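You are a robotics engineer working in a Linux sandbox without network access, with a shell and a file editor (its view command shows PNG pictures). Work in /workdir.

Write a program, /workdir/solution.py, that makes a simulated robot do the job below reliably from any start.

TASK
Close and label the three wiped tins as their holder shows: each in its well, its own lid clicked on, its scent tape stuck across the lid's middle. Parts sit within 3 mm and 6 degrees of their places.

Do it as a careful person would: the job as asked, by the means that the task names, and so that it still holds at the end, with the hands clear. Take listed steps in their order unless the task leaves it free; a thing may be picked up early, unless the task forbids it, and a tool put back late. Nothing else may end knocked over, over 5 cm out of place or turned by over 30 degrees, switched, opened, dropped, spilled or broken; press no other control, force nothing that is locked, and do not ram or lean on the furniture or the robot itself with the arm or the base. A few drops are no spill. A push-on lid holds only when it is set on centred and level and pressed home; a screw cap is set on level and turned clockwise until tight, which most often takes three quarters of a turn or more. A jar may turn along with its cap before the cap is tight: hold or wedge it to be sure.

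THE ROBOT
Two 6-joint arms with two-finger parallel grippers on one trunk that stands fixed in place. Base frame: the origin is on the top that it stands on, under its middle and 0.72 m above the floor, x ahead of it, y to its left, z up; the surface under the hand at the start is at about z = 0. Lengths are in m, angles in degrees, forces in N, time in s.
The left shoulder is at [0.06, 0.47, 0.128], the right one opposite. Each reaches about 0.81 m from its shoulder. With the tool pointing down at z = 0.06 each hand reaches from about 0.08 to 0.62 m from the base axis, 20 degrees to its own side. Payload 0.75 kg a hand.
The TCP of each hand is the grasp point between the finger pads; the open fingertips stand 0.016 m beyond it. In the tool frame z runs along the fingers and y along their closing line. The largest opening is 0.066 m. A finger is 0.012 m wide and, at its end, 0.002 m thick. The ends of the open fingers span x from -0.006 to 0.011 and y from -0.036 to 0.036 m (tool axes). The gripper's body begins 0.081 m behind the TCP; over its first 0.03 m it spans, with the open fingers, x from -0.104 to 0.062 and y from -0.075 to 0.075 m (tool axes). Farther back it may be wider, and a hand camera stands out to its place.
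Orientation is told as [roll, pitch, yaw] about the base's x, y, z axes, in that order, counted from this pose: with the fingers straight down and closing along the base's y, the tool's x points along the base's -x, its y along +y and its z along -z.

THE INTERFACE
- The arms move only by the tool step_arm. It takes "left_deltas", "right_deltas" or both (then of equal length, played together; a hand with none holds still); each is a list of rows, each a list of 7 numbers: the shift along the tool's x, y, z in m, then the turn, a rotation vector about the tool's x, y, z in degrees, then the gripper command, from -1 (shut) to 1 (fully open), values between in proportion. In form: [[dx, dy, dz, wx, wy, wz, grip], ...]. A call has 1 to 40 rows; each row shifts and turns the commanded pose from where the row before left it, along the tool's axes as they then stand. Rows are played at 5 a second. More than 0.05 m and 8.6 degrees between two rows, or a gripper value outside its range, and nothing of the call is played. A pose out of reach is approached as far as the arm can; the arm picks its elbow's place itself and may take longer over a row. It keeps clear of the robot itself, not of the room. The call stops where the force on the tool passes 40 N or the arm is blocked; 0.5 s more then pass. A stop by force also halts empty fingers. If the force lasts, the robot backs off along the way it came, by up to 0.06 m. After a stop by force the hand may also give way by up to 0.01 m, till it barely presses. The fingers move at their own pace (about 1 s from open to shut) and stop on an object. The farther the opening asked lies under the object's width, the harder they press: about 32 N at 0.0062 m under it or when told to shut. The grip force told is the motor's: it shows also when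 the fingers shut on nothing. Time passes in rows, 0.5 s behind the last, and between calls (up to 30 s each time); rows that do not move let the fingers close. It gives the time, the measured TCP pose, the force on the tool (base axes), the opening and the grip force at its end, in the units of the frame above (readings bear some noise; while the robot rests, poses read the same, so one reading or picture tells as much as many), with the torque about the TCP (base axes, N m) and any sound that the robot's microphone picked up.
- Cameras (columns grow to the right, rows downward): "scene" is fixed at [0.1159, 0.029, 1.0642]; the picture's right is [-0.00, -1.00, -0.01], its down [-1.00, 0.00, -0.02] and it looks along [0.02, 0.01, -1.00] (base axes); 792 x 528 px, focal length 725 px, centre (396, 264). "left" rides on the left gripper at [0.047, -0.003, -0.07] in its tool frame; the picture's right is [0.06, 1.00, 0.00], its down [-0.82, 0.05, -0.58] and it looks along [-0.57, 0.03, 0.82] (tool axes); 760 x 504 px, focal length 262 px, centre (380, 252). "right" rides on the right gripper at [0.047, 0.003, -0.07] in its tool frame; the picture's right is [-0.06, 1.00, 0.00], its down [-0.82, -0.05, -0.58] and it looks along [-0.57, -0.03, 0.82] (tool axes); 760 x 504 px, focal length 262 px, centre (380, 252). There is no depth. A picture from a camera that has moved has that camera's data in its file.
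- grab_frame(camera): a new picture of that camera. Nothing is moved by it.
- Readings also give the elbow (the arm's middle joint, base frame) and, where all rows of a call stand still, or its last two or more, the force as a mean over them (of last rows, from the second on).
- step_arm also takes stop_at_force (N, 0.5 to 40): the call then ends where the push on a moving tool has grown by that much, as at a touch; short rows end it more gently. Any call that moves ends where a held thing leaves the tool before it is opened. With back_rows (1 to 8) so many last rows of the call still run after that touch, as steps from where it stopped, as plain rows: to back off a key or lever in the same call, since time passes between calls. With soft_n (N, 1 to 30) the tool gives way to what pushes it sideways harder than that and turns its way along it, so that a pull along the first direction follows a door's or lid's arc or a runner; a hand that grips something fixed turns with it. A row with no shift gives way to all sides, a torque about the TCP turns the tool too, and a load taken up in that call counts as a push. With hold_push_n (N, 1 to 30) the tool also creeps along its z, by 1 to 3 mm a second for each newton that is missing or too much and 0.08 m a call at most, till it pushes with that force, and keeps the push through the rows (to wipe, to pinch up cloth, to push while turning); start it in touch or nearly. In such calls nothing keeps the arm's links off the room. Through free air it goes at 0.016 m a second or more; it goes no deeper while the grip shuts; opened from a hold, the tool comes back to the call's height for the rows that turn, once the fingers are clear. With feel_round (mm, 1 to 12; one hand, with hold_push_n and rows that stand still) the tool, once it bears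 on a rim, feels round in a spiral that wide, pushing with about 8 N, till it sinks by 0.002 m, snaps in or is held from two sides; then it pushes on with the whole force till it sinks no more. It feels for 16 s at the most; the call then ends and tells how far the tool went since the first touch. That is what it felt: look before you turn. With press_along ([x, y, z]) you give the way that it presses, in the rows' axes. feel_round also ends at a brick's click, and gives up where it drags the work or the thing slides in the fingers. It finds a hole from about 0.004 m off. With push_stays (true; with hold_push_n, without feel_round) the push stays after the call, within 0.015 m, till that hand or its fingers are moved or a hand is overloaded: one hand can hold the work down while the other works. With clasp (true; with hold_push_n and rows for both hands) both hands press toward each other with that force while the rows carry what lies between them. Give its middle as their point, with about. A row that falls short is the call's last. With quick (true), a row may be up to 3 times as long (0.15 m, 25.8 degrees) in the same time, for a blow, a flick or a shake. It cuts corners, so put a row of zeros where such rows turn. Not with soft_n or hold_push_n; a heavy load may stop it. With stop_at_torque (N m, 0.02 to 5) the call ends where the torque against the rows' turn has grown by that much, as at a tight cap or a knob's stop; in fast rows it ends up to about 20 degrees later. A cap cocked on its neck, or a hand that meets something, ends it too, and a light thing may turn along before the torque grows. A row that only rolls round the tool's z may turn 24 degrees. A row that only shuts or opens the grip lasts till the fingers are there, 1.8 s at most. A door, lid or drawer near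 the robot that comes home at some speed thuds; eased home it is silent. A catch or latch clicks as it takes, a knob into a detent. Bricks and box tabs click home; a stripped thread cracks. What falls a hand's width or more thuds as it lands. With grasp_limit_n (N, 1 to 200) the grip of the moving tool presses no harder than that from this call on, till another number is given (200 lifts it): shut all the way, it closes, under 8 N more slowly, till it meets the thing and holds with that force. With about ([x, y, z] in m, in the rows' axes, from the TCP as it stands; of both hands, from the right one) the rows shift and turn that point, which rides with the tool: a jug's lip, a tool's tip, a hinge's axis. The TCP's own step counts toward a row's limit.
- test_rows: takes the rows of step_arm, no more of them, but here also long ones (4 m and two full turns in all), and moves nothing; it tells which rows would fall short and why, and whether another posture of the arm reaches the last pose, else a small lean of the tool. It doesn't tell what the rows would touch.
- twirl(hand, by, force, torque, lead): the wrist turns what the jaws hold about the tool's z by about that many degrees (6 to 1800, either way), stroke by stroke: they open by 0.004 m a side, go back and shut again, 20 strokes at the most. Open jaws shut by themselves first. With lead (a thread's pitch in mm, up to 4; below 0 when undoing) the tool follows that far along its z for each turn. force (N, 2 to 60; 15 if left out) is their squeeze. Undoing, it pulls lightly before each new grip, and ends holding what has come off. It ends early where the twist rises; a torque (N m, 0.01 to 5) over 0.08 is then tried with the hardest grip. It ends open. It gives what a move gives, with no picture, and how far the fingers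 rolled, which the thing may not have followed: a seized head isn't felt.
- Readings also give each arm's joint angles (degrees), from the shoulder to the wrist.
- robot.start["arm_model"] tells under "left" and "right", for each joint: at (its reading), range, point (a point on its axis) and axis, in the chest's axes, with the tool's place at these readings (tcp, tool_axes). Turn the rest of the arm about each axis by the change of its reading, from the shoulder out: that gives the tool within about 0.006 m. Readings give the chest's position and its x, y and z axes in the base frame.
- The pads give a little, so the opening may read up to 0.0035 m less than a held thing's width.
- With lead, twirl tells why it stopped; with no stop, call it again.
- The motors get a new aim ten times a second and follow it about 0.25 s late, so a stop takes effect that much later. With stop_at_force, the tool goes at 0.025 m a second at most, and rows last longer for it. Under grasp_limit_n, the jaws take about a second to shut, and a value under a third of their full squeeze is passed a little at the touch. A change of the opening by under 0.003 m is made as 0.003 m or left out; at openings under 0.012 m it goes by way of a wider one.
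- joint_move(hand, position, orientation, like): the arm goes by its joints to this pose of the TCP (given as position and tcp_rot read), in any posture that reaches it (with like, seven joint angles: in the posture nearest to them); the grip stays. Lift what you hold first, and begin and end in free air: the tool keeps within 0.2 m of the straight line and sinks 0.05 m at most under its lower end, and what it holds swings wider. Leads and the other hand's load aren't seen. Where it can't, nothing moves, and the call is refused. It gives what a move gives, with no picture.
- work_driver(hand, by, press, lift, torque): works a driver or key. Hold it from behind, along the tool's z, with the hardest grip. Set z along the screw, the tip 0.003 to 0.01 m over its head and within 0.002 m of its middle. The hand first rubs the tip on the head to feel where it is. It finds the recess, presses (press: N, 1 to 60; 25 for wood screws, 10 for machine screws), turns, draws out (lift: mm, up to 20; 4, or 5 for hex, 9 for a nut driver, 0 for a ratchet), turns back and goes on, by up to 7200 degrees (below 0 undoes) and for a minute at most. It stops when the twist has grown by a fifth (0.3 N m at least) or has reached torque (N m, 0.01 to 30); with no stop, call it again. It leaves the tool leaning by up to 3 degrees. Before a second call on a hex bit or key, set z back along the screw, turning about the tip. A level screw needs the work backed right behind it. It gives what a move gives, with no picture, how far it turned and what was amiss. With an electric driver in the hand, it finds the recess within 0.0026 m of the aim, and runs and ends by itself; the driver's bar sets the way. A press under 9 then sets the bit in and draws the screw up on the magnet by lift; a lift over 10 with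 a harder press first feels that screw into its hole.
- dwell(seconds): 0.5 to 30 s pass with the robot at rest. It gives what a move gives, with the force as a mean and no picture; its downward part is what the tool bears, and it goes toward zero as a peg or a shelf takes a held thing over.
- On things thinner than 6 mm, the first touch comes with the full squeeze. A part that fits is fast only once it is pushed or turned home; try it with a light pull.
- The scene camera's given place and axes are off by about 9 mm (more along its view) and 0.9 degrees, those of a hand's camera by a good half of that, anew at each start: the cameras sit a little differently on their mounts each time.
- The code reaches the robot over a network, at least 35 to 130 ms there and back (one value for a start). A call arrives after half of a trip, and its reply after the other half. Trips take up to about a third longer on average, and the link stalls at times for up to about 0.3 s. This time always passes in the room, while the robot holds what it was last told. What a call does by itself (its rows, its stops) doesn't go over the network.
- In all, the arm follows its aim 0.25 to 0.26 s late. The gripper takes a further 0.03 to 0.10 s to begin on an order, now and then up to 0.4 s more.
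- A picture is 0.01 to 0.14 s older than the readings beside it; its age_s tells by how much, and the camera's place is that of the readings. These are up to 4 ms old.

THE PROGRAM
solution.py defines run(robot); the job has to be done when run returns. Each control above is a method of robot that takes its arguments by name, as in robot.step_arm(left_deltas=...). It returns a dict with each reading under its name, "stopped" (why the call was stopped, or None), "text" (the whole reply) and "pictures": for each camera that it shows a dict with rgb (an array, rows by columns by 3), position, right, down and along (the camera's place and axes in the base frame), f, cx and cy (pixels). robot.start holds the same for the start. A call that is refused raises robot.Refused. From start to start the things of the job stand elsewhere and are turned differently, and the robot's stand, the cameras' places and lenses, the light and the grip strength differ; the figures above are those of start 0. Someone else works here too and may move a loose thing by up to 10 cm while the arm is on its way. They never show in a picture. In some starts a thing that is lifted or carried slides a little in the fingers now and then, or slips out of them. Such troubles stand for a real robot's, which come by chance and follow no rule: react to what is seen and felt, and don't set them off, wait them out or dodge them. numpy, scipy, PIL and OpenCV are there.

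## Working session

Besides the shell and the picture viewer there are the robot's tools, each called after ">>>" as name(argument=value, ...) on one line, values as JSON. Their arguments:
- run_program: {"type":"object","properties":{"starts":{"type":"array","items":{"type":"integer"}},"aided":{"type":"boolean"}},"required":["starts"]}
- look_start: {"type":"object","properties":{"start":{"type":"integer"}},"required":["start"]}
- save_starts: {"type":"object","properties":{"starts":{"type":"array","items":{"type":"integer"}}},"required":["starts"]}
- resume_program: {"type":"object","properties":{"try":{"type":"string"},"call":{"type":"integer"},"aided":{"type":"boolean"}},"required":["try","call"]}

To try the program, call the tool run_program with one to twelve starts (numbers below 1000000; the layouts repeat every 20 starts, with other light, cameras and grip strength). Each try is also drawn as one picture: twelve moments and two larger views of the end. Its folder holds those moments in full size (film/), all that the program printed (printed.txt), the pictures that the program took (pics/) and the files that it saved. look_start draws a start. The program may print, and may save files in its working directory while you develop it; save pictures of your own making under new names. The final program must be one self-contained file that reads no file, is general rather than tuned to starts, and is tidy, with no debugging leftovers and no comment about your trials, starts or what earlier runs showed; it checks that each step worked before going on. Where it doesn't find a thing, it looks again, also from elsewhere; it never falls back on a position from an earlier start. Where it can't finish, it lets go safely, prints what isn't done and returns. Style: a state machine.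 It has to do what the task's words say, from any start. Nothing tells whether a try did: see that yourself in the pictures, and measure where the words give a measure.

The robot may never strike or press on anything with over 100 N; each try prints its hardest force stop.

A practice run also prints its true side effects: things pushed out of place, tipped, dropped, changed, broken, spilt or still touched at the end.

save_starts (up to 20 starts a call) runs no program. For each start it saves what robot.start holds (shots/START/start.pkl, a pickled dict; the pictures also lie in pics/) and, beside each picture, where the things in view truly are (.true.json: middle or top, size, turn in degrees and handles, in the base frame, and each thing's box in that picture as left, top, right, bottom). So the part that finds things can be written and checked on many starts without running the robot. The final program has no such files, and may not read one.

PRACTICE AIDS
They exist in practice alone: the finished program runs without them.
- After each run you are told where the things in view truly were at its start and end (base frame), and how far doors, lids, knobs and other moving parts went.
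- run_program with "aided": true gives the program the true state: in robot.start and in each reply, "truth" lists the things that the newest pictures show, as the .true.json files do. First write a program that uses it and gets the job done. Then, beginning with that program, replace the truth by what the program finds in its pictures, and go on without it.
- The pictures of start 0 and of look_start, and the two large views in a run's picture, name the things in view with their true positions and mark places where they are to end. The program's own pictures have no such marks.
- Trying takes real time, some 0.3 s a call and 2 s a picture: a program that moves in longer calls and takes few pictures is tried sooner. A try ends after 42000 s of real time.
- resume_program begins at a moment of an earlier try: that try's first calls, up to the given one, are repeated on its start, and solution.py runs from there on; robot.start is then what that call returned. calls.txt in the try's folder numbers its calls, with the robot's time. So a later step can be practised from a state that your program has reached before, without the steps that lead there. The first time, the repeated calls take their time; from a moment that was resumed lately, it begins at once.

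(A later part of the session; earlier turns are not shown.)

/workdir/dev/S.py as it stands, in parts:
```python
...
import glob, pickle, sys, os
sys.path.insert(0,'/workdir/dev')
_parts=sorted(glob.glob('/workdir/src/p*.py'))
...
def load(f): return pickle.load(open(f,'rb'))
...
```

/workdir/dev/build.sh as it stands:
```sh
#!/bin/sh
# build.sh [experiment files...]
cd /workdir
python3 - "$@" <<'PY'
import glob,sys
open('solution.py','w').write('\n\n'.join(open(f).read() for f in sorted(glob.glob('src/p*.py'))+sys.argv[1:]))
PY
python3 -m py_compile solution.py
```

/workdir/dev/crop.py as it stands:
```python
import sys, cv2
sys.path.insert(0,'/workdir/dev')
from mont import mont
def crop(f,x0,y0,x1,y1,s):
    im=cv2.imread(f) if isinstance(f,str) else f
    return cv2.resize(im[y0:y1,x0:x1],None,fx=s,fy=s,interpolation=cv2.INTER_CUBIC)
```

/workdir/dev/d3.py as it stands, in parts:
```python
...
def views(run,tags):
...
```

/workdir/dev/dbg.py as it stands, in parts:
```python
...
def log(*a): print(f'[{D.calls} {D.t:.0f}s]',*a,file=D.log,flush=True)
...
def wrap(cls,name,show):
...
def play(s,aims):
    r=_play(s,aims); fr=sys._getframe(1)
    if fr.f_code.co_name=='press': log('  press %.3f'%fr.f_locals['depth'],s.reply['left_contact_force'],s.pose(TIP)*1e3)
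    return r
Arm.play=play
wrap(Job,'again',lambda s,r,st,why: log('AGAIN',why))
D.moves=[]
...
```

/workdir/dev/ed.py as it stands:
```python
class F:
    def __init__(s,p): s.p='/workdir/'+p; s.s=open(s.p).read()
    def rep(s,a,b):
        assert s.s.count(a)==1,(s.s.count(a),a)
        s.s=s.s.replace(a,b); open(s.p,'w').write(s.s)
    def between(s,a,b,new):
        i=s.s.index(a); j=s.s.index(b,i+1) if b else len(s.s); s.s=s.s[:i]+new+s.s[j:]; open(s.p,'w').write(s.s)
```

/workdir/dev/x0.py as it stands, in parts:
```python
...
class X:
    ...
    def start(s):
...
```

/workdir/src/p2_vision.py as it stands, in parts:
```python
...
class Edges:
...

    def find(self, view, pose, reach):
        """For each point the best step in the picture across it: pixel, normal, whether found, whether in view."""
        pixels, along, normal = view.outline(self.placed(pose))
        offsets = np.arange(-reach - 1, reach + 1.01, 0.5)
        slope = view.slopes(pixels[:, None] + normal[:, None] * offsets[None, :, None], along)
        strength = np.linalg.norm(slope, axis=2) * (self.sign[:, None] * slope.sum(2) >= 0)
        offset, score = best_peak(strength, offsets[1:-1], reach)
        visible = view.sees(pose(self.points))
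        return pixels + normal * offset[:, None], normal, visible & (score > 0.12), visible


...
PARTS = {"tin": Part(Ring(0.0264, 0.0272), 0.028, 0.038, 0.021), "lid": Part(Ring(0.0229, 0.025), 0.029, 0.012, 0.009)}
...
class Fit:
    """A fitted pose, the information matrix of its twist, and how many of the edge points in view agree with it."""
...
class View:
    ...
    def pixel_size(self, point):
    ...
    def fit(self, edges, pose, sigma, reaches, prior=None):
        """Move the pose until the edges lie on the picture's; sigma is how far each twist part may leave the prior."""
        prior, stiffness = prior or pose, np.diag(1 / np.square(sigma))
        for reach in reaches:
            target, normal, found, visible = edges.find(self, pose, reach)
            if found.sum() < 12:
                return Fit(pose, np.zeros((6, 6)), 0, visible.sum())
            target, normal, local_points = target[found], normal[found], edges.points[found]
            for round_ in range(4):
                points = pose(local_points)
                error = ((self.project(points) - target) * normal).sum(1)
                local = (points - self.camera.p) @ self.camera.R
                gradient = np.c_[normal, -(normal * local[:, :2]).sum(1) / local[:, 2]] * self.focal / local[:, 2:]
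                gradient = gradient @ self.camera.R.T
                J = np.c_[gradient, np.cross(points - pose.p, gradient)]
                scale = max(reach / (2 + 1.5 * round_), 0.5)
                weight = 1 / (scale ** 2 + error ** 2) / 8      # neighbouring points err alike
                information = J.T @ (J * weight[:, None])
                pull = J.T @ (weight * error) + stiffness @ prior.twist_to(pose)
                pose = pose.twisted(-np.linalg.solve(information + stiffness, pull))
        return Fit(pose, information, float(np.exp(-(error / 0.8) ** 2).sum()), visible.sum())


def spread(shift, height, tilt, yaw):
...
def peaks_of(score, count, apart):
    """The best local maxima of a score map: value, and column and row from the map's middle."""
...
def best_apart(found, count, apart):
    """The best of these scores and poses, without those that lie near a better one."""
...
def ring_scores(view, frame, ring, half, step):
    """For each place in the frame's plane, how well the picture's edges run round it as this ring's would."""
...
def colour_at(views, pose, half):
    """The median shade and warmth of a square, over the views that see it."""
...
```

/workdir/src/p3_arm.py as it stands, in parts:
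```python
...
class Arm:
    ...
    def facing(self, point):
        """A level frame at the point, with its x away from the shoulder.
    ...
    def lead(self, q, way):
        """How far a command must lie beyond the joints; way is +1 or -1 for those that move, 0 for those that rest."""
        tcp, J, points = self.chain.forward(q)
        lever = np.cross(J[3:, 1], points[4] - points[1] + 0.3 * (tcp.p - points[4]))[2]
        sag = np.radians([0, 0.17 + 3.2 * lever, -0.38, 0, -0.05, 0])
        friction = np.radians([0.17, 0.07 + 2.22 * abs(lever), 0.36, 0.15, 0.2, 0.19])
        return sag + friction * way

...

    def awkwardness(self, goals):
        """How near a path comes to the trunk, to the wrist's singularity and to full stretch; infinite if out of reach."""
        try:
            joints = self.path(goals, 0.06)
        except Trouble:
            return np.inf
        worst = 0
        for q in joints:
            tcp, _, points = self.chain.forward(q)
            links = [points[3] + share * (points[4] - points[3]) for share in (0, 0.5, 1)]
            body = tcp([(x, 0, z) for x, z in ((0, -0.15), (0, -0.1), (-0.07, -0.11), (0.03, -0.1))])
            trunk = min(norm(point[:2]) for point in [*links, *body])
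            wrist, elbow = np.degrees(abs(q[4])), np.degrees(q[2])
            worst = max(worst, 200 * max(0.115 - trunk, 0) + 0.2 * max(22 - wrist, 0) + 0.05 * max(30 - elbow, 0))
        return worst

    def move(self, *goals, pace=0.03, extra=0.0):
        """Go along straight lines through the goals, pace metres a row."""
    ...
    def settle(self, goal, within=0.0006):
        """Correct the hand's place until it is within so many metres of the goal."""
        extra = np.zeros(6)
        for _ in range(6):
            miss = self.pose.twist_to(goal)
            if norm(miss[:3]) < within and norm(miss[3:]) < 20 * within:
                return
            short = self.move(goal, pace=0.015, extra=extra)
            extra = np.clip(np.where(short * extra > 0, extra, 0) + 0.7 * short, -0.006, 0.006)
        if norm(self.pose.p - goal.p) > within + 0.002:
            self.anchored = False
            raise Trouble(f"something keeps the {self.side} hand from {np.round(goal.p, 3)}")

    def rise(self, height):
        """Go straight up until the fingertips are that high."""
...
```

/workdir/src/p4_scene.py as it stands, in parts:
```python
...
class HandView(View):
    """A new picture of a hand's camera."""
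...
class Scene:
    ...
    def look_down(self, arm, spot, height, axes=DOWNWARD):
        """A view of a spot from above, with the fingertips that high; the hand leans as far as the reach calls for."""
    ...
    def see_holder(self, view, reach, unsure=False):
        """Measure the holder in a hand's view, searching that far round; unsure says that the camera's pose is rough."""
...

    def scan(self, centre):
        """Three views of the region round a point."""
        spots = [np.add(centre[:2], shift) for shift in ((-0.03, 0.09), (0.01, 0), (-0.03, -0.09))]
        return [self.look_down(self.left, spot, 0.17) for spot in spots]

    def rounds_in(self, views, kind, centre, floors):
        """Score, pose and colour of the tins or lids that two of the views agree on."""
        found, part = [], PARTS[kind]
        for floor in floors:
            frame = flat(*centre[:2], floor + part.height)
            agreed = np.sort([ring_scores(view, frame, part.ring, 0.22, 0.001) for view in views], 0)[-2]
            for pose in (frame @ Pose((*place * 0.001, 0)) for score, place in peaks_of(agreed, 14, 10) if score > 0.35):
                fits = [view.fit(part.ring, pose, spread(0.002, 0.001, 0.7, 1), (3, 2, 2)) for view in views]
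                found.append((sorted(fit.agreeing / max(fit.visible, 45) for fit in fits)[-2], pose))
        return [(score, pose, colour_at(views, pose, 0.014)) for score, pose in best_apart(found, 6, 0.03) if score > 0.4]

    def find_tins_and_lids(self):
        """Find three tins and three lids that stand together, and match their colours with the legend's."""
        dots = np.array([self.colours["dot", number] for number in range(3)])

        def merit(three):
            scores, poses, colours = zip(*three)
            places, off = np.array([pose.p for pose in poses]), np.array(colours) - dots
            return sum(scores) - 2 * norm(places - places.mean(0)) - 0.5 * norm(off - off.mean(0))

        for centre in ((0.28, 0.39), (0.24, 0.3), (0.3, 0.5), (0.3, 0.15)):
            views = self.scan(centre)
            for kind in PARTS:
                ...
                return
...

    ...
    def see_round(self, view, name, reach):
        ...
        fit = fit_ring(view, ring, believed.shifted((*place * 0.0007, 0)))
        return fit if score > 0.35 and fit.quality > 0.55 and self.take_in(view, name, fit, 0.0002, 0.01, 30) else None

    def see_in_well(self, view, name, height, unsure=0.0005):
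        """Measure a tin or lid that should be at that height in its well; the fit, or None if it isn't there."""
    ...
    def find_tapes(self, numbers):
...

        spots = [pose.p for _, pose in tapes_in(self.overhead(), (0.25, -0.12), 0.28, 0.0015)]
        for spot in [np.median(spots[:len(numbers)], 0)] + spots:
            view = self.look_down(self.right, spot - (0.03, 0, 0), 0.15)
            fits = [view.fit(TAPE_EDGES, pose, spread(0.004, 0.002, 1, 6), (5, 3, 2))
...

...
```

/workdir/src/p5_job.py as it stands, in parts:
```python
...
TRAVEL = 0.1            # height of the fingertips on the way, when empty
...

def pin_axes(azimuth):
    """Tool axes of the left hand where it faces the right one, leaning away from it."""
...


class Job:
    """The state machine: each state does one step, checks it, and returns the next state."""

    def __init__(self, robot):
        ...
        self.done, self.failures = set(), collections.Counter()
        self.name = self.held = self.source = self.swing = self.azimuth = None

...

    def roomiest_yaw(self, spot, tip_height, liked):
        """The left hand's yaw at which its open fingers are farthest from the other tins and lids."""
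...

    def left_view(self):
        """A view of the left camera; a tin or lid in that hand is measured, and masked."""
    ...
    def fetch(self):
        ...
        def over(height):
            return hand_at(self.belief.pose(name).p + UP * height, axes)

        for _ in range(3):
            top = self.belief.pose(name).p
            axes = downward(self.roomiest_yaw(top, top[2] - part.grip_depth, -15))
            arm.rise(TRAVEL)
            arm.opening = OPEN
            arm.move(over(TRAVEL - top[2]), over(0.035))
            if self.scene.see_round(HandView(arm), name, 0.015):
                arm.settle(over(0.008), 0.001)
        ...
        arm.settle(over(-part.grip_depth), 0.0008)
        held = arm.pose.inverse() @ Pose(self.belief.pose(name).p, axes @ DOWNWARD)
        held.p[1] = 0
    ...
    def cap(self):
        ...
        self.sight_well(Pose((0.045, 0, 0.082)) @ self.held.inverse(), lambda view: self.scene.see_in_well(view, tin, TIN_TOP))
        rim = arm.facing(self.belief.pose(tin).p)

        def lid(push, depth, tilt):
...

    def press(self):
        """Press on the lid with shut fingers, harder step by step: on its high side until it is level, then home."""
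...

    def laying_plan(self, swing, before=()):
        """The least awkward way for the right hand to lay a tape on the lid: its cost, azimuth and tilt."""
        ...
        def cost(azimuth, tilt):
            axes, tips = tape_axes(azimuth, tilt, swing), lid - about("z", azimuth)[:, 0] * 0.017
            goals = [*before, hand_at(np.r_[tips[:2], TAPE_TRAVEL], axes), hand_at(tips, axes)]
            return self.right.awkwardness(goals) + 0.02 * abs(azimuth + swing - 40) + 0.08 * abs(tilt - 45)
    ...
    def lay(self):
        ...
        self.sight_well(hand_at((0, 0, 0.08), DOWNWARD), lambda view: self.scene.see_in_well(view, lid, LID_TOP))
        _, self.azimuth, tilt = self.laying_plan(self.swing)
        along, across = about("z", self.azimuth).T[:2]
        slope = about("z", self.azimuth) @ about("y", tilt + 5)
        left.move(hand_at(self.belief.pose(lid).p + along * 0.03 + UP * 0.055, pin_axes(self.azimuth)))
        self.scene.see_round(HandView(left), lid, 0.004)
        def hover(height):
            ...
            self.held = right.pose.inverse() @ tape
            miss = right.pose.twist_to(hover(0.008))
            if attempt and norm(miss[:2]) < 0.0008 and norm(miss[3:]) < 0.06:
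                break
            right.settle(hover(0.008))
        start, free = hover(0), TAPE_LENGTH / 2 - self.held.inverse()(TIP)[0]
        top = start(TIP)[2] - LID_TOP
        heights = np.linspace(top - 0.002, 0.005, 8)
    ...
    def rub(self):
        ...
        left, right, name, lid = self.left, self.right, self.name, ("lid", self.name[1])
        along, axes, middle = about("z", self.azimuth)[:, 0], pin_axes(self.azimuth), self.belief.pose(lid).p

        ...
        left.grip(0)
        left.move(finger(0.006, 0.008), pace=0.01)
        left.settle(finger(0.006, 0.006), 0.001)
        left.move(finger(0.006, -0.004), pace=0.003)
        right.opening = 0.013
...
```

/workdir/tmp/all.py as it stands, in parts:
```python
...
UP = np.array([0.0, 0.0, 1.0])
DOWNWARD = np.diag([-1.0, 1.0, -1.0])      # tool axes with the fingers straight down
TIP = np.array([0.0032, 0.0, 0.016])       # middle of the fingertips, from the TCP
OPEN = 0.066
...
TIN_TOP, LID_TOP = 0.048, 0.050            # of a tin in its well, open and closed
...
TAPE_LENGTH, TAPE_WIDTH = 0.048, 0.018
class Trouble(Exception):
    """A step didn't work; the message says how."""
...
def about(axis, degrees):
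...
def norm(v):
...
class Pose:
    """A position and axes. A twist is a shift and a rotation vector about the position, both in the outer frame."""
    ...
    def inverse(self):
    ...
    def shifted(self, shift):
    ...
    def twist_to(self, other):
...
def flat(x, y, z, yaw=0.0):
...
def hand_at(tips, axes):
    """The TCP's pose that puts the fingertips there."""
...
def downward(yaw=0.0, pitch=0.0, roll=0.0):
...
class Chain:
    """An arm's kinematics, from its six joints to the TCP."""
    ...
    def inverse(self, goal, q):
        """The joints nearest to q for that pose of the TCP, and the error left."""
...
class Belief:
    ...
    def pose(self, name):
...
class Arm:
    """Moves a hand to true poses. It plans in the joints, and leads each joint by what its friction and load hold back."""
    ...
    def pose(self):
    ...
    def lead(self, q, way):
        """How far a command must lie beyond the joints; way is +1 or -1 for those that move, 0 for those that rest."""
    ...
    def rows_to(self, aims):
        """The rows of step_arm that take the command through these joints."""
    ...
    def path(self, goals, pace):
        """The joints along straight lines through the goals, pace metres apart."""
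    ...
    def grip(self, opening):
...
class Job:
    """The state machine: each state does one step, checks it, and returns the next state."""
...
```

```bash
cd /workdir && ls runs/026_start1/state*rub* runs/026_start17/state*{rub,lay}*; grep -n "plan\|track" runs/026_start1/log.txt runs/026_start17/log.txt runs/026_start10/log.txt | cut -c1-250; cat > dev/e18.py <<'EOF'
import glob
RESUME=sorted(glob.glob('/workdir/runs/026_start1/state*rub*'))[0]
def probe(s):
    arm=s.left; along, middle = about("z", s.azimuth)[:, 0], s.belief.pose(('lid',s.name[1])).p
    arm.grip(0); print('right',s.right.pose(TIP)-middle, s.azimuth)
    for lean in (20,30,40):
      for off in (0.006,0.012):
        for h in (0.008,0.002,-0.004):
            ax=about("z", s.azimuth) @ about("y", lean) @ about("z", -90) @ DOWNWARD
            q=arm.path([hand_at(middle+along*off+UP*h,ax)],.05)[-1]
            print(lean,off,h,s.robot.test_rows(left_deltas=arm.rows_to([q+arm.lead(q,0)]))['text'][:140])
Job.rub=probe
EOF
dev/build.sh dev/dbg.py dev/e18.py
```

```text
runs/026_start1/state_0298_rub.pkl
runs/026_start1/state_0458_rub.pkl
runs/026_start1/state_0536_rub.pkl
runs/026_start17/state_0358_lay.pkl
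runs/026_start17/state_0369_rub.pkl
runs/026_start1/log.txt:200:[280 344s]   plan (1.2600000000000002, 75, 52) swing 0
runs/026_start1/log.txt:205:[284 351s]   track [ 0.3  0.1  1.1 -1.9  0.1  0.9] q 0.91 (array([259.2, 165.3,  80.7]), 57, 76) T[261. 158.  80.] z[0.06, 0.1] tilt57 yaw77.0 lid [257.  156.9  49.9] T[258. 151.  44.] z[0.038, 0.05] tilt0 yaw-124.0
runs/026_start1/log.txt:207:[291 357s]   track [-0.7  0.4  0.6 -0.6  0.2  0.5] q 0.96 (array([259.6, 164.5,  78.8]), 57, 76) T[261. 157.  77.] z[0.057, 0.098] tilt57 yaw76.0 lid [257.  156.9  49.9] T[258. 151.  44.] z[0.038, 0.05] tilt0 yaw-124.0
runs/026_start1/log.txt:209:[297 362s]   track [-0.2  0.2  0.4  0.2 -0.3 -0. ] q 0.98 (array([259.3, 165.1,  77.9]), 57, 75) T[261. 158.  76.] z[0.056, 0.096] tilt57 yaw75.0 lid [257.  156.9  49.9] T[258. 151.  44.] z[0.038, 0.05] tilt0 yaw-124.0
runs/026_start1/log.txt:297:[439 640s]   plan (0.1, 45, 45) swing 0
runs/026_start1/log.txt:302:[443 645s]   track [-2.2 -2.8  1.2 -2.4 -0.4  3.5] q 0.66 (array([274.2,  78.5,  83.9]), 50, 50) T[275.  73.  83.] z[0.065, 0.102] tilt50 yaw51.0 lid [269.   77.3  50.2] T[270.  72.  44.] z[0.038, 0.05] tilt0 yaw-110.0
runs/026_start1/log.txt:304:[450 652s]   track [-0.5  0.3  1.  -1.5  0.5  0.6] q 0.87 (array([272.6,  83.1,  77.9]), 50, 46) T[273.  76.  76.] z[0.058, 0.095] tilt51 yaw46.0 lid [269.   77.3  50.2] T[270.  72.  44.] z[0.038, 0.05] tilt0 yaw-110.0
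runs/026_start1/log.txt:306:[457 658s]   track [-0.3  0.3  0.6 -0.6  0.5  0.5] q 0.93 (array([273.3,  82.1,  76.8]), 51, 46) T[274.  75.  75.] z[0.056, 0.093] tilt50 yaw47.0 lid [269.   77.3  50.2] T[270.  72.  44.] z[0.038, 0.05] tilt0 yaw-110.0
runs/026_start1/log.txt:310:[483 698s]   track [-0.5 -0.1  0.1 -0.2 -0.   2.8] q 0.84 (array([267.1,  78.5,  51.8]), 0, 48) T[268.  72.  50.] z[0.05, 0.05] tilt0 yaw47.0 lid [269.   77.3  50.2] T[268.  72.  44.] z[0.038, 0.05] tilt0 yaw-105.0
runs/026_start1/log.txt:324:[500 722s]   plan (0.1, 45, 45) swing 0
runs/026_start1/log.txt:329:[504 727s]   track [ 0.6 -1.2  1.3 -2.1 -0.4 -3. ] q 0.79 (array([287.1,   2.1,  81.4]), 50, 40) T[287.  -4.  81.] z[0.062, 0.099] tilt50 yaw39.0 lid [280.1  -2.4  50.1] T[280.  -8.  44.] z[0.038, 0.05] tilt0 yaw-144.0
runs/026_start1/log.txt:331:[511 734s]   track [-0.6  0.3  0.7 -0.5 -0.7 -0.9] q 0.92 (array([283.1,   1.8,  76.5]), 50, 44) T[283.  -4.  75.] z[0.057, 0.094] tilt51 yaw42.0 lid [280.1  -2.4  50.1] T[280.  -8.  44.] z[0.038, 0.05] tilt0 yaw-144.0
runs/026_start1/log.txt:333:[518 740s]   track [ 0.1  0.1  0.5 -0.3  0.5 -0.1] q 0.94 (array([283.6,   3.6,  77.8]), 50, 45) T[283.  -3.  76.] z[0.057, 0.095] tilt51 yaw44.0 lid [280.1  -2.4  50.1] T[280.  -8.  44.] z[0.038, 0.05] tilt0 yaw-144.0
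runs/026_start1/log.txt:335:[525 746s]   track [ 0.9  0.9  0.5 -0.  -0.4 -3.6] q 0.94 (array([283.9,   3.6,  76.6]), 50, 40) T[283.  -3.  75.] z[0.057, 0.093] tilt50 yaw39.0 lid [280.1  -2.4  50.1] T[280.  -8.  44.] z[0.038, 0.05] tilt0 yaw-144.0
runs/026_start1/log.txt:337:[532 752s]   track [-0.3  0.1  0.3  0.1  0.3 -0.2] q 0.94 (array([283.5,   1.7,  76. ]), 51, 45) T[283.  -5.  74.] z[0.056, 0.093] tilt51 yaw45.0 lid [280.1  -2.4  50.1] T[280.  -8.  44.] z[0.038, 0.05] tilt0 yaw-144.0
runs/026_start1/log.txt:341:[560 794s]   track [-0.4  0.1  0.1 -0.1 -0.  -0.2] q 0.91 (array([279.4,  -2.6,  50.7]), 0, 45) T[279.  -9.  50.] z[0.05, 0.05] tilt0 yaw44.0 lid [280.1  -2.4  50.1] T[279.  -8.  44.] z[0.038, 0.05] tilt0 yaw-143.0
runs/026_start17/log.txt:248:[360 421s]   plan (6.126891289586397, 75, 45) swing 0
runs/026_start17/log.txt:253:[364 428s]   track [-1.7  1.6  0.6 -1.  -0.1 -0.8] q 0.94 (array([234.8, 222.2,  80. ]), 50, 74) T[233. 219.  80.] z[0.061, 0.098] tilt50 yaw73.0 lid [232.7 217.4  49.7] T[231. 215.  44.] z[0.038, 0.05] tilt0 yaw-156.0
runs/026_start17/log.txt:255:[368 432s]   track [-0.   0.1  0.2 -0.2  0.4 -0.3] q 0.96 (array([234.4, 223.3,  76.2]), 50, 74) T[233. 220.  75.] z[0.057, 0.094] tilt51 yaw74.0 lid [232.7 217.4  49.7] T[231. 215.  44.] z[0.038, 0.05] tilt0 yaw-156.0
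runs/026_start17/log.txt:259:[390 468s]   track [-1.7 -3.5  0.1 -0.1 -0.   0.5] q 0.94 (array([235.4, 215.3,  49.7]), 0, 76) T[234. 213.  50.] z[0.05, 0.05] tilt0 yaw75.0 lid [232.7 217.4  49.7] T[231. 215.  44.] z[0.038, 0.05] tilt0 yaw-155.0
runs/026_start10/log.txt:294:[432 545s]   plan (0.2, 30, 45) swing 0
runs/026_start10/log.txt:299:[436 551s]   track [-0.4  2.8  1.3 -1.7 -0.7 -0.1] q 0.71 (array([330.3,  59.9,  80.8]), 49, 30) T[338.  63.  80.] z[0.062, 0.098] tilt50 yaw31.0 lid [326.4  53.4  50.1] T[334.  57.  44.] z[0.038, 0.05] tilt0 yaw-108.0
runs/026_start10/log.txt:301:[443 557s]   track [-1.   0.2  0.7 -1.  -0.6  1.8] q 0.87 (array([331.1,  56.4,  77.2]), 49, 33) T[338.  59.  75.] z[0.056, 0.094] tilt51 yaw33.0 lid [326.4  53.4  50.1] T[334.  57.  44.] z[0.038, 0.05] tilt0 yaw-108.0
runs/026_start10/log.txt:303:[446 559s]   track [ 0.  -0.   0.4 -0.5  0.2 -0.2] q 0.90 (array([331.7,  56.5,  77.1]), 50, 30) T[339.  59.  75.] z[0.056, 0.094] tilt52 yaw30.0 lid [326.4  53.4  50.1] T[334.  57.  44.] z[0.038, 0.05] tilt0 yaw-108.0
runs/026_start10/log.txt:307:[472 600s]   track [-0.7 -0.   0.2 -0.2 -0.  -0.8] q 0.75 (array([325.8,  52.1,  50.5]), 0, 29) T[333.  55.  50.] z[0.05, 0.05] tilt0 yaw29.0 lid [326.4  53.4  50.1] T[334.  56.  44.] z[0.038, 0.05] tilt0 yaw-107.0
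runs/026_start10/log.txt:321:[495 630s]   plan (np.float64(6.8191158999032835), 90, 45) swing 0
runs/026_start10/log.txt:326:[499 640s]   track [ 0.4 -1.4  1.4 -1.6 -0.7 -0. ] q 0.76 (array([171.5,  73.9,  81.4]), 49, 90) T[178.  76.  83.] z[0.065, 0.101] tilt50 yaw90.0 lid [168.5  65.8  49.9] T[176.  68.  44.] z[0.038, 0.05] tilt0 yaw-159.0
runs/026_start10/log.txt:328:[502 642s]   track [-0.3  0.5  1.  -1.   0.1  0.2] q 0.90 (array([168.2,  72.5,  77. ]), 50, 90) T[175.  74.  78.] z[0.059, 0.096] tilt51 yaw90.0 lid [168.5  65.8  49.9] T[176.  68.  44.] z[0.038, 0.05] tilt0 yaw-159.0
runs/026_start10/log.txt:332:[526 681s]   track [-0.4 -0.2 -0.   0.   0.  -0.4] q 0.91 (array([169.3,  65.1,  51.2]), 0, 90) T[176.  67.  50.] z[0.05, 0.05] tilt0 yaw90.0 lid [168.5  65.8  49.9] T[176.  67.  44.] z[0.038, 0.05] tilt0 yaw-157.0
```

>>> resume_program(try="026_start1", call=298)

```text
start 1: the program ran to its end; ended at 370 s after 19 calls; force stops 0; side effects: scent tape fig is still touched; picture: runs/029_start1/film.png
truly, at the start (base frame, m): tin holder middle [0.256, 0.071, 0.011], turned -82.0 degrees; wiped tin middle [0.329, 0.396, 0.023], turned -95.0 degrees; scent tape middle [0.244, -0.202, 0.07], turned 8.0 degrees; wiped tin middle [0.323, 0.32, 0.023], turned -95.0 degrees; scent tape middle [0.236, -0.107, 0.07], turned 1.0 degrees; wiped tin middle [0.335, 0.472, 0.023], turned -95.0 degrees; scent tape middle [0.24, -0.154, 0.07], turned 6.0 degrees; push lid middle [0.243, 0.326, 0.01], turned -95.0 degrees; push lid middle [0.255, 0.478, 0.01], turned -95.0 degrees; push lid middle [0.249, 0.402, 0.01], turned -95.0 degrees; tape block middle [0.267, -0.152, 0.035], turned -85.0 degrees; paper tissue middle [0.415, -0.087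, 0.0], its own corners [[0.343, -0.074, 0.0], [0.397, -0.158, 0.0], [0.487, -0.101, 0.0], [0.433, -0.017, 0.0]], 100% lying open; crumpled tissue middle [0.355, 0.224, 0.009], its own corners [[0.328, 0.26, 0.006], [0.334, 0.197, 0.0], [0.382, 0.194, 0.0], [0.376, 0.249, 0.001]], 61% lying open; scale light button middle [0.462, 0.033, 0.024], slid to -0.0 (shut 0.0, open 0.001); scale tare button middle [0.46, 0.05, 0.024], slid to -0.0 (shut 0.0, open 0.001); rag middle [0.5, -0.025, 0.009], its own corners [[0.454, 0.008, 0.005], [0.473, -0.056, 0.001], [0.539, -0.059, 0.005], [0.538, 0.007, 0.006]], 56% lying open
truly, at the end (base frame, m): tin holder middle [0.256, 0.071, 0.011], turned -82.0 degrees; wiped tin middle [0.259, 0.152, 0.029], turned -90.0 degrees; scent tape middle [0.263, 0.151, 0.057], turned 73.0 degrees; wiped tin middle [0.27, 0.072, 0.029], turned -141.0 degrees; scent tape middle [0.236, -0.106, 0.07], turned 1.0 degrees; wiped tin middle [0.28, -0.008, 0.029], turned -145.0 degrees; scent tape middle [0.241, -0.154, 0.07], turned 6.0 degrees; push lid middle [0.259, 0.152, 0.044], turned -123.0 degrees; push lid middle [0.27, 0.072, 0.044], turned -110.0 degrees; push lid middle [0.28, -0.008, 0.044], turned -144.0 degrees; crumpled tissue middle [0.355, 0.224, 0.009], its own corners [[0.328, 0.26, 0.006], [0.334, 0.197, 0.0], [0.382, 0.194, 0.0], [0.376, 0.249, 0.001]], 61% lying open; lighter middle [0.444, 0.268, 0.006], turned -60.0 degrees; scale power button middle [0.457, 0.067, 0.024], slid to -0.0 (shut 0.0, open 0.001); scale tare button middle [0.46, 0.05, 0.024], slid to -0.0 (shut 0.0, open 0.001); lighter button middle [0.467, 0.24, 0.006], slid to -0.0 (shut 0.0, open 0.004); scale light button middle [0.462, 0.033, 0.024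], slid to -0.0 (shut 0.0, open 0.001)
truly, parts that move: scale light button slides from 0 (shut) to 1 (open) mm: -0 at the start, -0 to -0 on the way, -0 at the end; scale tare button slides from 0 (shut) to 1 (open) mm: -0 at the start, -0 to -0 on the way, -0 at the end; scale power button slides from 0 (shut) to 1 (open) mm: -0 at the start, -0 to -0 on the way, -0 at the end; lighter button slides from 0 (shut) to 4 (open) mm: -0 at the start, -0 to -0 on the way, -0 at the end
right [-0. -0.  0.] 75
20 0.006 0.008 every row is in reach
20 0.006 0.002 every row is in reach
20 0.006 -0.004 every row is in reach
20 0.012 0.008 every row is in reach
20 0.012 0.002 every row is in reach
20 0.012 -0.004 every row is in reach
30 0.006 0.008 every row is in reach
30 0.006 0.002 every row is in reach
30 0.006 -0.004 every row is in reach
30 0.012 0.008 every row is in reach
30 0.012 0.002 every row is in reach
30 0.012 -0.004 every row is in reach
40 0.006 0.008 every row is in reach
40 0.006 0.002 every row is in reach
40 0.006 -0.004 every row is in reach
40 0.012 0.008 every row is in reach
40 0.012 0.002 every row is in reach
40 0.012 -0.004 every row is in reach
```

```bash
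cd /workdir && cat dev/m1.py; python3 dev/m1.py 026_start17 363 375 | cut -c1-220; python3 dev/m1.py 026_start1 296 306 | cut -c1-220; ls runs/029_start1/film
```

```text
from S import *
np.set_printoptions(precision=1)
d=glob.glob(f'/workdir/runs/{sys.argv[1]}')[0]; M=load(d+'/moves.pkl'); st=load('/workdir/shots/0/start.pkl')
class A: pass
U=np.array([1e3,1e3,1e3,57.3,57.3,57.3])
for c,side,fn,ln,q0,qg,q,aim,miss in M:
    if int(sys.argv[2])<=c<=int(sys.argv[3]):
        a=A(); a.chain=Chain(st['arm_model'][side],np.array(st['chest position']))
        print(c,side[0],fn,'miss',(miss*U)[:3],'want',np.round(np.degrees(qg-q0)*10).astype(int),'short',np.round(np.degrees(qg-q)*10).astype(int),'aim-q-sag',np.round(np.degrees(aim-q-Arm.lead(a,q,0))*10).astype(int),np.round(np.degrees(q)).astype(int))
363 r lay miss [-2.2  0.8  1.7] want [ -177   421  -555   348  -386 -1069] short [ 2 -1 -2  0  1  0] aim-q-sag [ 0 13 -5  1  3 -2] [ 76  45  55  -1  36 -86]
365 r settle miss [-2.  -0.2 -0.2] want [-3  4  0 19 -4 -8] short [ 2 -2  5  0 -3  0] aim-q-sag [ 0 12  5  1 -5 -2] [ 76  45  55   1  36 -87]
366 r settle miss [-1.2 -0.3  0.1] want [ 2 -2  5  0 -3  0] short [ 1 -2  3  1 -1  0] aim-q-sag [  2 -15   6   1  -5   0] [ 76  45  55   1  36 -87]
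367 r settle miss [-0.1  0.2  0.1] want [ 1 -2  3  1 -1  0] short [ 0  0  0  2 -1 -2] aim-q-sag [  2 -15   6   4  -6  -2] [ 76  45  55   1  36 -86]
369 r lay miss [-2.8 -0.  -2. ] want [ -1 -10  88  10 -83  -7] short [2 1 1 0 0 0] aim-q-sag [ 1 14  5  2 -2 -2] [ 75  44  64   2  27 -87]
371 l rub miss [-0.7  0.3 -1.1] want [  57   73   36   50 -112  -34] short [-2  2  1  6  2 -8] aim-q-sag [ -1   9   5   7   0 -10] [ 37  -8 136  36  47  -6]
372 l settle miss [-1.6 -0.4 -1.1] want [ -2   5   3   9  -2 -12] short [1 3 0 1 3 2] aim-q-sag [0 9 3 2 1 0] [ 37  -8 137  37  47  -7]
373 l settle miss [-0.9  0.1  0.4] want [1 3 0 1 3 2] short [ 0 -1  0  0  2  2] aim-q-sag [2 7 0 2 4 3] [ 37  -7 137  37  47  -7]
374 l rub miss [-1.5  0.7 -4.3] want [  0  14   9  15 -16 -20] short [ 2  5  4  1 -6 -1] aim-q-sag [ 2 11  8  3 -8 -3] [ 37  -6 137  39  46  -9]
375 r rub miss [0.4 1.3 1.6] want [  0   7 -21   0  14   0] short [ 0  1 -5 -4  1  2] aim-q-sag [ 0 15 -8 -4  3  2] [ 75  45  62   2  29 -87]
296 r settle miss [-0.2  0.2  0.5] want [ 2  0  0 -8 -3  7] short [ 0  0 -1  2  0  1] aim-q-sag [ 1  0 -1  1 -2  2] [ 74  38  66  -6  38 -87]
298 r lay miss [-2.6 -0.5 -3.3] want [ -1  -6  82   1 -74   0] short [ 2  2  2  1  1 -3] aim-q-sag [ 0 15  5 -1 -1 -1] [ 74  37  74  -6  31 -87]
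300 l rub miss [-0.2  0.5 -2.1] want [ 40  73  19  46 -90 -36] short [-2  6 -3 -1  7  3] aim-q-sag [ 0 14  0  1  5  1] [ 42   2 125  39  44  -2]
301 l settle miss [ 0.2  0.7 -3.9] want [-2  8 -2  2  4 -1] short [-1  8 -2 -1  3  1] aim-q-sag [-3 15 -5  0  5  0] [ 42   2 125  39  45  -2]
302 l settle miss [-0.7  0.9 -3.9] want [-1  8 -2 -1  3  1] short [ 0  6  0 -3  1  6] aim-q-sag [-2 17 -5 -4  5  8] [ 42   2 124  40  45  -3]
303 l settle miss [-0.8  0.8 -3.8] want [ 0  6  0 -3  1  6] short [ 1  5  0 -3  0  5] aim-q-sag [ 1 17 -1 -7  5 10] [ 42   2 124  40  45  -3]
304 l settle miss [-0.7  0.5 -3.5] want [ 1  5  0 -3  0  5] short [0 5 0 0 1 0] aim-q-sag [ 2 17  0 -5  3  5] [ 42   2 124  39  45  -2]
305 l settle miss [-0.7  0.5 -3.5] want [0 5 0 0 1 0] short [ 0  5  0  0  0 -2] aim-q-sag [ 0 17  0 -3  2 -2] [ 42   2 124  39  45  -2]
306 l settle miss [-0.8  0.8 -3.5] want [ 0  5  0  0  0 -2] short [ 0  5  0 -2  1  1] aim-q-sag [ 0 16  0 -2  1 -1] [ 42   2 124  39  45  -2]
00_0s.png
01_27s.png
02_45s.png
03_71s.png
04_96s.png
05_113s.png
06_145s.png
07_171s.png
08_211s.png
09_263s.png
10_307s.png
11_370s.png
```

```bash
cd /workdir && cat > dev/m3.py <<'EOF'
from S import *
np.set_printoptions(precision=2)
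st=load('/workdir/shots/0/start.pkl')
class A: pass
arms={}
for side in ('left','right'):
    a=A(); a.chain=Chain(st['arm_model'][side],np.array(st['chest position'])); arms[side]=a
pairs={(j,k):[] for j in range(6) for k in ('same','opp')}; allr=[[] for _ in range(6)]
for run in sys.argv[1:]:
  for d in glob.glob(f'/workdir/runs/{run}_*'):
    last={}
    for c,side,fn,ln,q0,qg,q,aim,miss in load(d+'/moves.pkl'):
        if qg is None or fn in ('rub','cap','seat','press','let_go','lay') : continue
        for j in range(6):
            dq=np.degrees(q-q0)[j]
            if abs(dq)<.12 or (fn not in ('settle',) and abs(dq)<3): continue
            w=np.sign(dq); r=np.degrees(aim-q-Arm.lead(arms[side],q,w*np.ones(6)))[j]
            if abs(r)>.9: continue
            if fn=='settle':
                allr[j].append((w,r,abs(dq),side=='left'))
                for k,ww in (('same',w),('opp',-w)):
                    if (side,j,ww) in last and norm(last[side,j,ww][1]-q)<.3: pairs[j,k].append((last[side,j,ww][0],r))
            last[side,j,w]=(r,q)
for j in range(6):
    a=np.array(allr[j]); s=f'j{j+1} '
    for w in (-1,1):
        for l in (1,0): m=(a[:,0]==w)&(a[:,3]==l); s+='%+d%s n%d mean %+.2f sd %.2f | '%(w,'RL'[l],m.sum(),a[m,1].mean(),a[m,1].std())
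    for k in ('same','opp'):
        p=np.array(pairs[j,k]); s+=' %s n%d slope %.2f'%(k,len(p),(p[:,0]@p[:,1])/(p[:,0]@p[:,0]))
    print(s)
EOF
cd dev; python3 m3.py 026
```

```text
j1 -1L n70 mean -0.01 sd 0.22 | -1R n20 mean +0.09 sd 0.12 | +1L n60 mean -0.09 sd 0.23 | +1R n17 mean -0.06 sd 0.09 |  same n99 slope 0.26 opp n120 slope 0.19
j2 -1L n34 mean -0.18 sd 0.24 | -1R n13 mean +0.06 sd 0.17 | +1L n103 mean +0.07 sd 0.22 | +1R n21 mean +0.01 sd 0.15 |  same n86 slope 0.70 opp n50 slope 0.92
j3 -1L n30 mean +0.04 sd 0.25 | -1R n14 mean +0.12 sd 0.27 | +1L n139 mean +0.16 sd 0.26 | +1R n28 mean +0.10 sd 0.15 |  same n140 slope 0.71 opp n70 slope 0.37
j4 -1L n73 mean +0.19 sd 0.21 | -1R n43 mean -0.13 sd 0.26 | +1L n92 mean -0.08 sd 0.17 | +1R n26 mean -0.26 sd 0.34 |  same n122 slope 0.33 opp n147 slope 0.09
j5 -1L n167 mean -0.05 sd 0.20 | -1R n39 mean +0.03 sd 0.19 | +1L n59 mean -0.16 sd 0.21 | +1R n27 mean -0.13 sd 0.22 |  same n194 slope 0.40 opp n147 slope 0.11
j6 -1L n125 mean +0.05 sd 0.28 | -1R n31 mean +0.30 sd 0.33 | +1L n112 mean -0.18 sd 0.31 | +1R n46 mean +0.01 sd 0.32 |  same n209 slope 0.29 opp n237 slope 0.05
```

```bash
cd /workdir && cp -r src dev/old/src_c3 && cd dev && cat > /tmp/ed1.py <<'EOF'
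import sys; sys.path.insert(0,'/workdir/dev')
from ed import F
v=F('src/p2_vision.py')
v.rep('''    def find(self, view, pose, reach):
        """For each point the best''','''    def tolerance(self, pixel_size):
        """How many pixels a point that was found may lie off the model."""
        return 0.8

    def find(self, view, pose, reach):
        """For each point the best''')
v.rep('''    def find(self, view, pose, reach):
        _, along, normal''','''    def tolerance(self, pixel_size):
        return max(0.9, 0.6 * self.half / pixel_size)

    def find(self, view, pose, reach):
        _, along, normal''')
v.rep('''        return Fit(pose, information, float(np.exp(-(error / 0.8) ** 2).sum()), visible.sum())''',
'''        agreeing = np.exp(-(error / edges.tolerance(self.pixel_size(pose.p))) ** 2).sum()
        return Fit(pose, information, float(agreeing), visible.sum())''')
a=F('src/p3_arm.py')
a.rep("np.radians([0.17, 0.07 + 2.22","np.radians([0.14, 0.07 + 2.22")
a.rep('''    def awkwardness(self, goals):''','''    def reaches(self, *goals):
        """Whether the hand can go through these nearby poses without meeting the robot's own body."""
        try:
            rows = self.rows_to([q + self.lead(q, 0) for q in self.path(goals, 0.1)])
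            return "fall short" not in self.robot.test_rows(**{self.side + "_deltas": rows})["text"]
        except (Trouble, self.robot.Refused):
            return False

    def awkwardness(self, goals):''')
a.rep("if norm(self.pose.p - goal.p) > within + 0.002:","if norm(self.pose.p - goal.p) > 0.004:")
s=F('src/p4_scene.py')
s.between('''    def scan(self, centre):''','''    def find_tins_and_lids''','''    def scan(self, centre):
        """Nine views of the region round a point."""
        shifts = [(x, y * way) for x, way in ((-0.07, 1), (-0.01, -1), (0.05, 1)) for y in (-0.09, 0, 0.09)]
        return [self.look_down(self.left, np.add(centre[:2], shift), 0.16) for shift in shifts]

    def rounds_in(self, views, kind, centre, floors):
        """Score, pose and colour of the tins or lids that three of the views agree on."""
        found, part = [], PARTS[kind]
        for floor in floors:
            frame = flat(*centre[:2], floor + part.height)
            scores = np.array([cv2.dilate(ring_scores(view, frame, part.ring, 0.2, 0.001), np.ones((3, 3))) for view in views])
            for score, place in peaks_of(cv2.GaussianBlur(np.sort(scores, 0)[-3:].mean(0), (0, 0), 1), 14, 10):
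                pose, (column, row) = frame @ Pose((*place * 0.001, 0)), place.astype(int) + len(scores[0]) // 2
                best = [views[i] for i in np.argsort(scores[:, row, column])[-3:]]
                fits = [view.fit(part.ring, pose, spread(0.002, 0.001, 0.7, 1), (3, 2, 2)) for view in best]
                found.append(((score + np.mean([fit.agreeing / max(fit.visible, 45) for fit in fits])) / 2, pose))
        return [(score, pose, colour_at(views, pose, 0.014)) for score, pose in best_apart(found, 6, 0.03) if score > 0.45]

''')
s.rep("return fit if score > 0.35 and fit.quality > 0.55 and","return fit if score > 0.4 and fit.quality > 0.45 and")
s.rep('''        for spot in [np.median(spots[:len(numbers)], 0)] + spots:
            view = self.look_down(self.right, spot - (0.03, 0, 0), 0.15)''','''        middle = np.median(spots[:len(numbers)], 0)
        for spot in [middle + (ahead, 0, 0) for ahead in (0, 0.035, -0.035)] + spots:
            view = self.look_down(self.right, spot, 0.15)''')
j=F('src/p5_job.py')
j.between('def pin_axes','class Job','''def pin_axes(azimuth, tilt):
    """Tool axes of the left hand where it faces the right one, leaning the farther away the steeper that is."""
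    return about("z", azimuth) @ about("y", max(tilt - 12, 32)) @ about("z", -90) @ DOWNWARD


''')
j.rep("self.name = self.held = self.source = self.swing = self.azimuth = None","self.name = self.held = self.source = self.swing = self.azimuth = self.tilt = None")
j.between('    def roomiest_yaw','    def left_view','''    def grasp_angles(self, tips):
        """The left hand's yaw and pitch that keep it off the robot's body, and farthest from the other tins and lids."""
        arm = self.left
        others = [(self.belief.pose(name).p, PARTS[name[0]].radius) for name in itertools.product(PARTS, range(3))]
        others = [(top, radius) for top, radius in others if top[2] > tips[2] - 0.003 and norm((top - tips)[:2]) > 0.03]

        def cost(angles):
            gaps, (yaw, pitch) = [0.012], angles
            for top, radius in others:
                depth = max(top[2] - tips[2], 0)
                offset = abs((top - tips) @ about("z", yaw))[:2] - (0.006 + 0.35 * depth, 0.035 + 0.52 * depth)
                gaps.append(norm(np.maximum(offset, 0)) - radius)
            return 0.00004 * abs(yaw + 15) + 0.0008 * pitch - min(gaps)

        with_margin = arm.facing(tips)((-0.006, 0, -0.002))
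        for angles in sorted(itertools.product(range(-105, 61, 15), (0, 10, 20)), key=cost):
            if arm.reaches(hand_at(np.r_[tips[:2], TRAVEL], downward(*angles)), hand_at(with_margin, downward(*angles))):
                return angles
        raise Trouble(f"the {self.name[0]} is out of reach")

''')
j.rep('''            return hand_at(self.belief.pose(name).p + UP * height, axes)

        for _ in range(3):
            top = self.belief.pose(name).p
            axes = downward(self.roomiest_yaw(top, top[2] - part.grip_depth, -15))
            arm.rise(TRAVEL)
            arm.opening = OPEN
            arm.move(over(TRAVEL - top[2]), over(0.035))
''','''            return hand_at(self.belief.pose(name).p + UP * height, downward(yaw, pitch))

        for _ in range(3):
            top = self.belief.pose(name).p
            arm.rise(TRAVEL)
            arm.opening = OPEN
            arm.move(arm.facing(np.r_[top[:2], TRAVEL]) @ hand_at((0, 0, 0), DOWNWARD))
            yaw, pitch = self.grasp_angles(top - UP * part.grip_depth)
            arm.move(over(TRAVEL - top[2]), over(0.035))
''')
j.rep("Pose(self.belief.pose(name).p, axes @ DOWNWARD)","flat(*self.belief.pose(name).p, yaw)")
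j.rep('''        rim = arm.facing(self.belief.pose(tin).p)
''','''        rim, arm.snapped = arm.facing(self.belief.pose(tin).p), False
''')
j.between('    def press(self):','    def laying_plan','''    def push_on(self, spot):
        """Push on a spot of the lid with shut fingers, harder step by step, until it snaps or the force is used up."""
        arm = self.left

        def finger(height):
            return arm.facing(np.r_[spot[:2], LID_TOP]) @ hand_at(UP * height, DOWNWARD)

        arm.move(finger(0.016), pace=0.01)
        arm.settle(finger(0.012), 0.001)
        for depth in np.arange(0, 0.03, 0.003):
            q = arm.path([finger(-depth)], 0.05)[-1]
            if not arm.play([q + arm.lead(q, np.sign(q - arm.q) * [0, 1, 0, 0, 0, 0])] * 2) or arm.snapped:
                break
            if arm.reply["left_contact_force"][2] > 34:
                break
        if arm.anchored:
            arm.move(finger(0.002), pace=0.01)
        arm.rise(LID_TOP + 0.018)

    def press(self):
        """Press the lid home: in its middle, and all round if it has jammed askew."""
        arm, view = self.left, HandView(self.left)
        self.scene.see_holder(view, 0.02)
        if not self.scene.see_in_well(view, self.name, LID_TOP + 0.002, 0.002):
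            raise Trouble("the lid doesn't sit on its tin")
        arm.grip(0)
        for x, y in ((0, 0), (0.018, 0), (-0.018, 0), (0, 0.018), (0, -0.018), (0, 0)):
            if not arm.snapped:
                self.push_on(arm.facing(self.belief.pose(self.name).p)((x, y, 0)))
        arm.rise(0.075)
        arm.grip(OPEN)
        if not arm.snapped:
            raise Trouble("the lid didn't snap")
        if not self.scene.see_in_well(HandView(arm), self.name, LID_TOP):
            raise Trouble("the lid isn't on its tin")
        self.done.add(self.name)
        return self.choose

''')
j.rep('''        _, self.azimuth, tilt = self.laying_plan(self.swing)
        along, across = about("z", self.azimuth).T[:2]
        slope = about("z", self.azimuth) @ about("y", tilt + 5)
        left.move(hand_at(self.belief.pose(lid).p + along * 0.03 + UP * 0.055, pin_axes(self.azimuth)))''','''        _, self.azimuth, self.tilt = self.laying_plan(self.swing)
        along, slope = about("z", self.azimuth)[:, 0], about("z", self.azimuth) @ about("y", self.tilt + 5)
        left.move(hand_at(self.belief.pose(lid).p + along * 0.03 + UP * 0.055, pin_axes(self.azimuth, self.tilt)))''')
j.rep('''            miss = right.pose.twist_to(hover(0.008))
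            if attempt and norm(miss[:2]) < 0.0008 and norm(miss[3:]) < 0.06:
                break
            right.settle(hover(0.008))
        start, free = hover(0), TAPE_LENGTH / 2 - self.held.inverse()(TIP)[0]
''','''            miss = right.pose.twist_to(hover(0.006))
            if attempt and norm(miss[:2]) < 0.0008 and norm(miss[3:]) < 0.06:
                break
            right.settle(hover(0.006))
        start = right.pose.shifted(UP * right.pose.twist_to(hover(0))[2])
        free = TAPE_LENGTH / 2 - self.held.inverse()(TIP)[0]
''')
j.rep('''pin_axes(self.azimuth), self.belief.pose(lid).p''','''pin_axes(self.azimuth, self.tilt), self.belief.pose(lid).p''')
j.rep('''        left.move(finger(0.006, 0.008), pace=0.01)
        left.settle(finger(0.006, 0.006), 0.001)
''','''        left.move(finger(0.006, 0.012), pace=0.01)
        left.move(finger(0.006, 0.008))
''')
j.rep('''    def laying_plan(self, swing, before=()):''','''    def laying_plan(self, swing):''')
j.rep("goals = [*before, hand_at(","goals = [hand_at(")
d=F('dev/dbg.py')
d.rep("fr.f_code.co_name=='press'","fr.f_code.co_name=='push_on'")
d.rep("wrap(Job,'again'","wrap(Job,'grasp_angles',lambda s,r,t: log('  angles',r))\nwrap(Job,'again'")
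EOF
python3 /tmp/ed1.py && ./build.sh dev/dbg.py && echo ok
```

```text
ok
```

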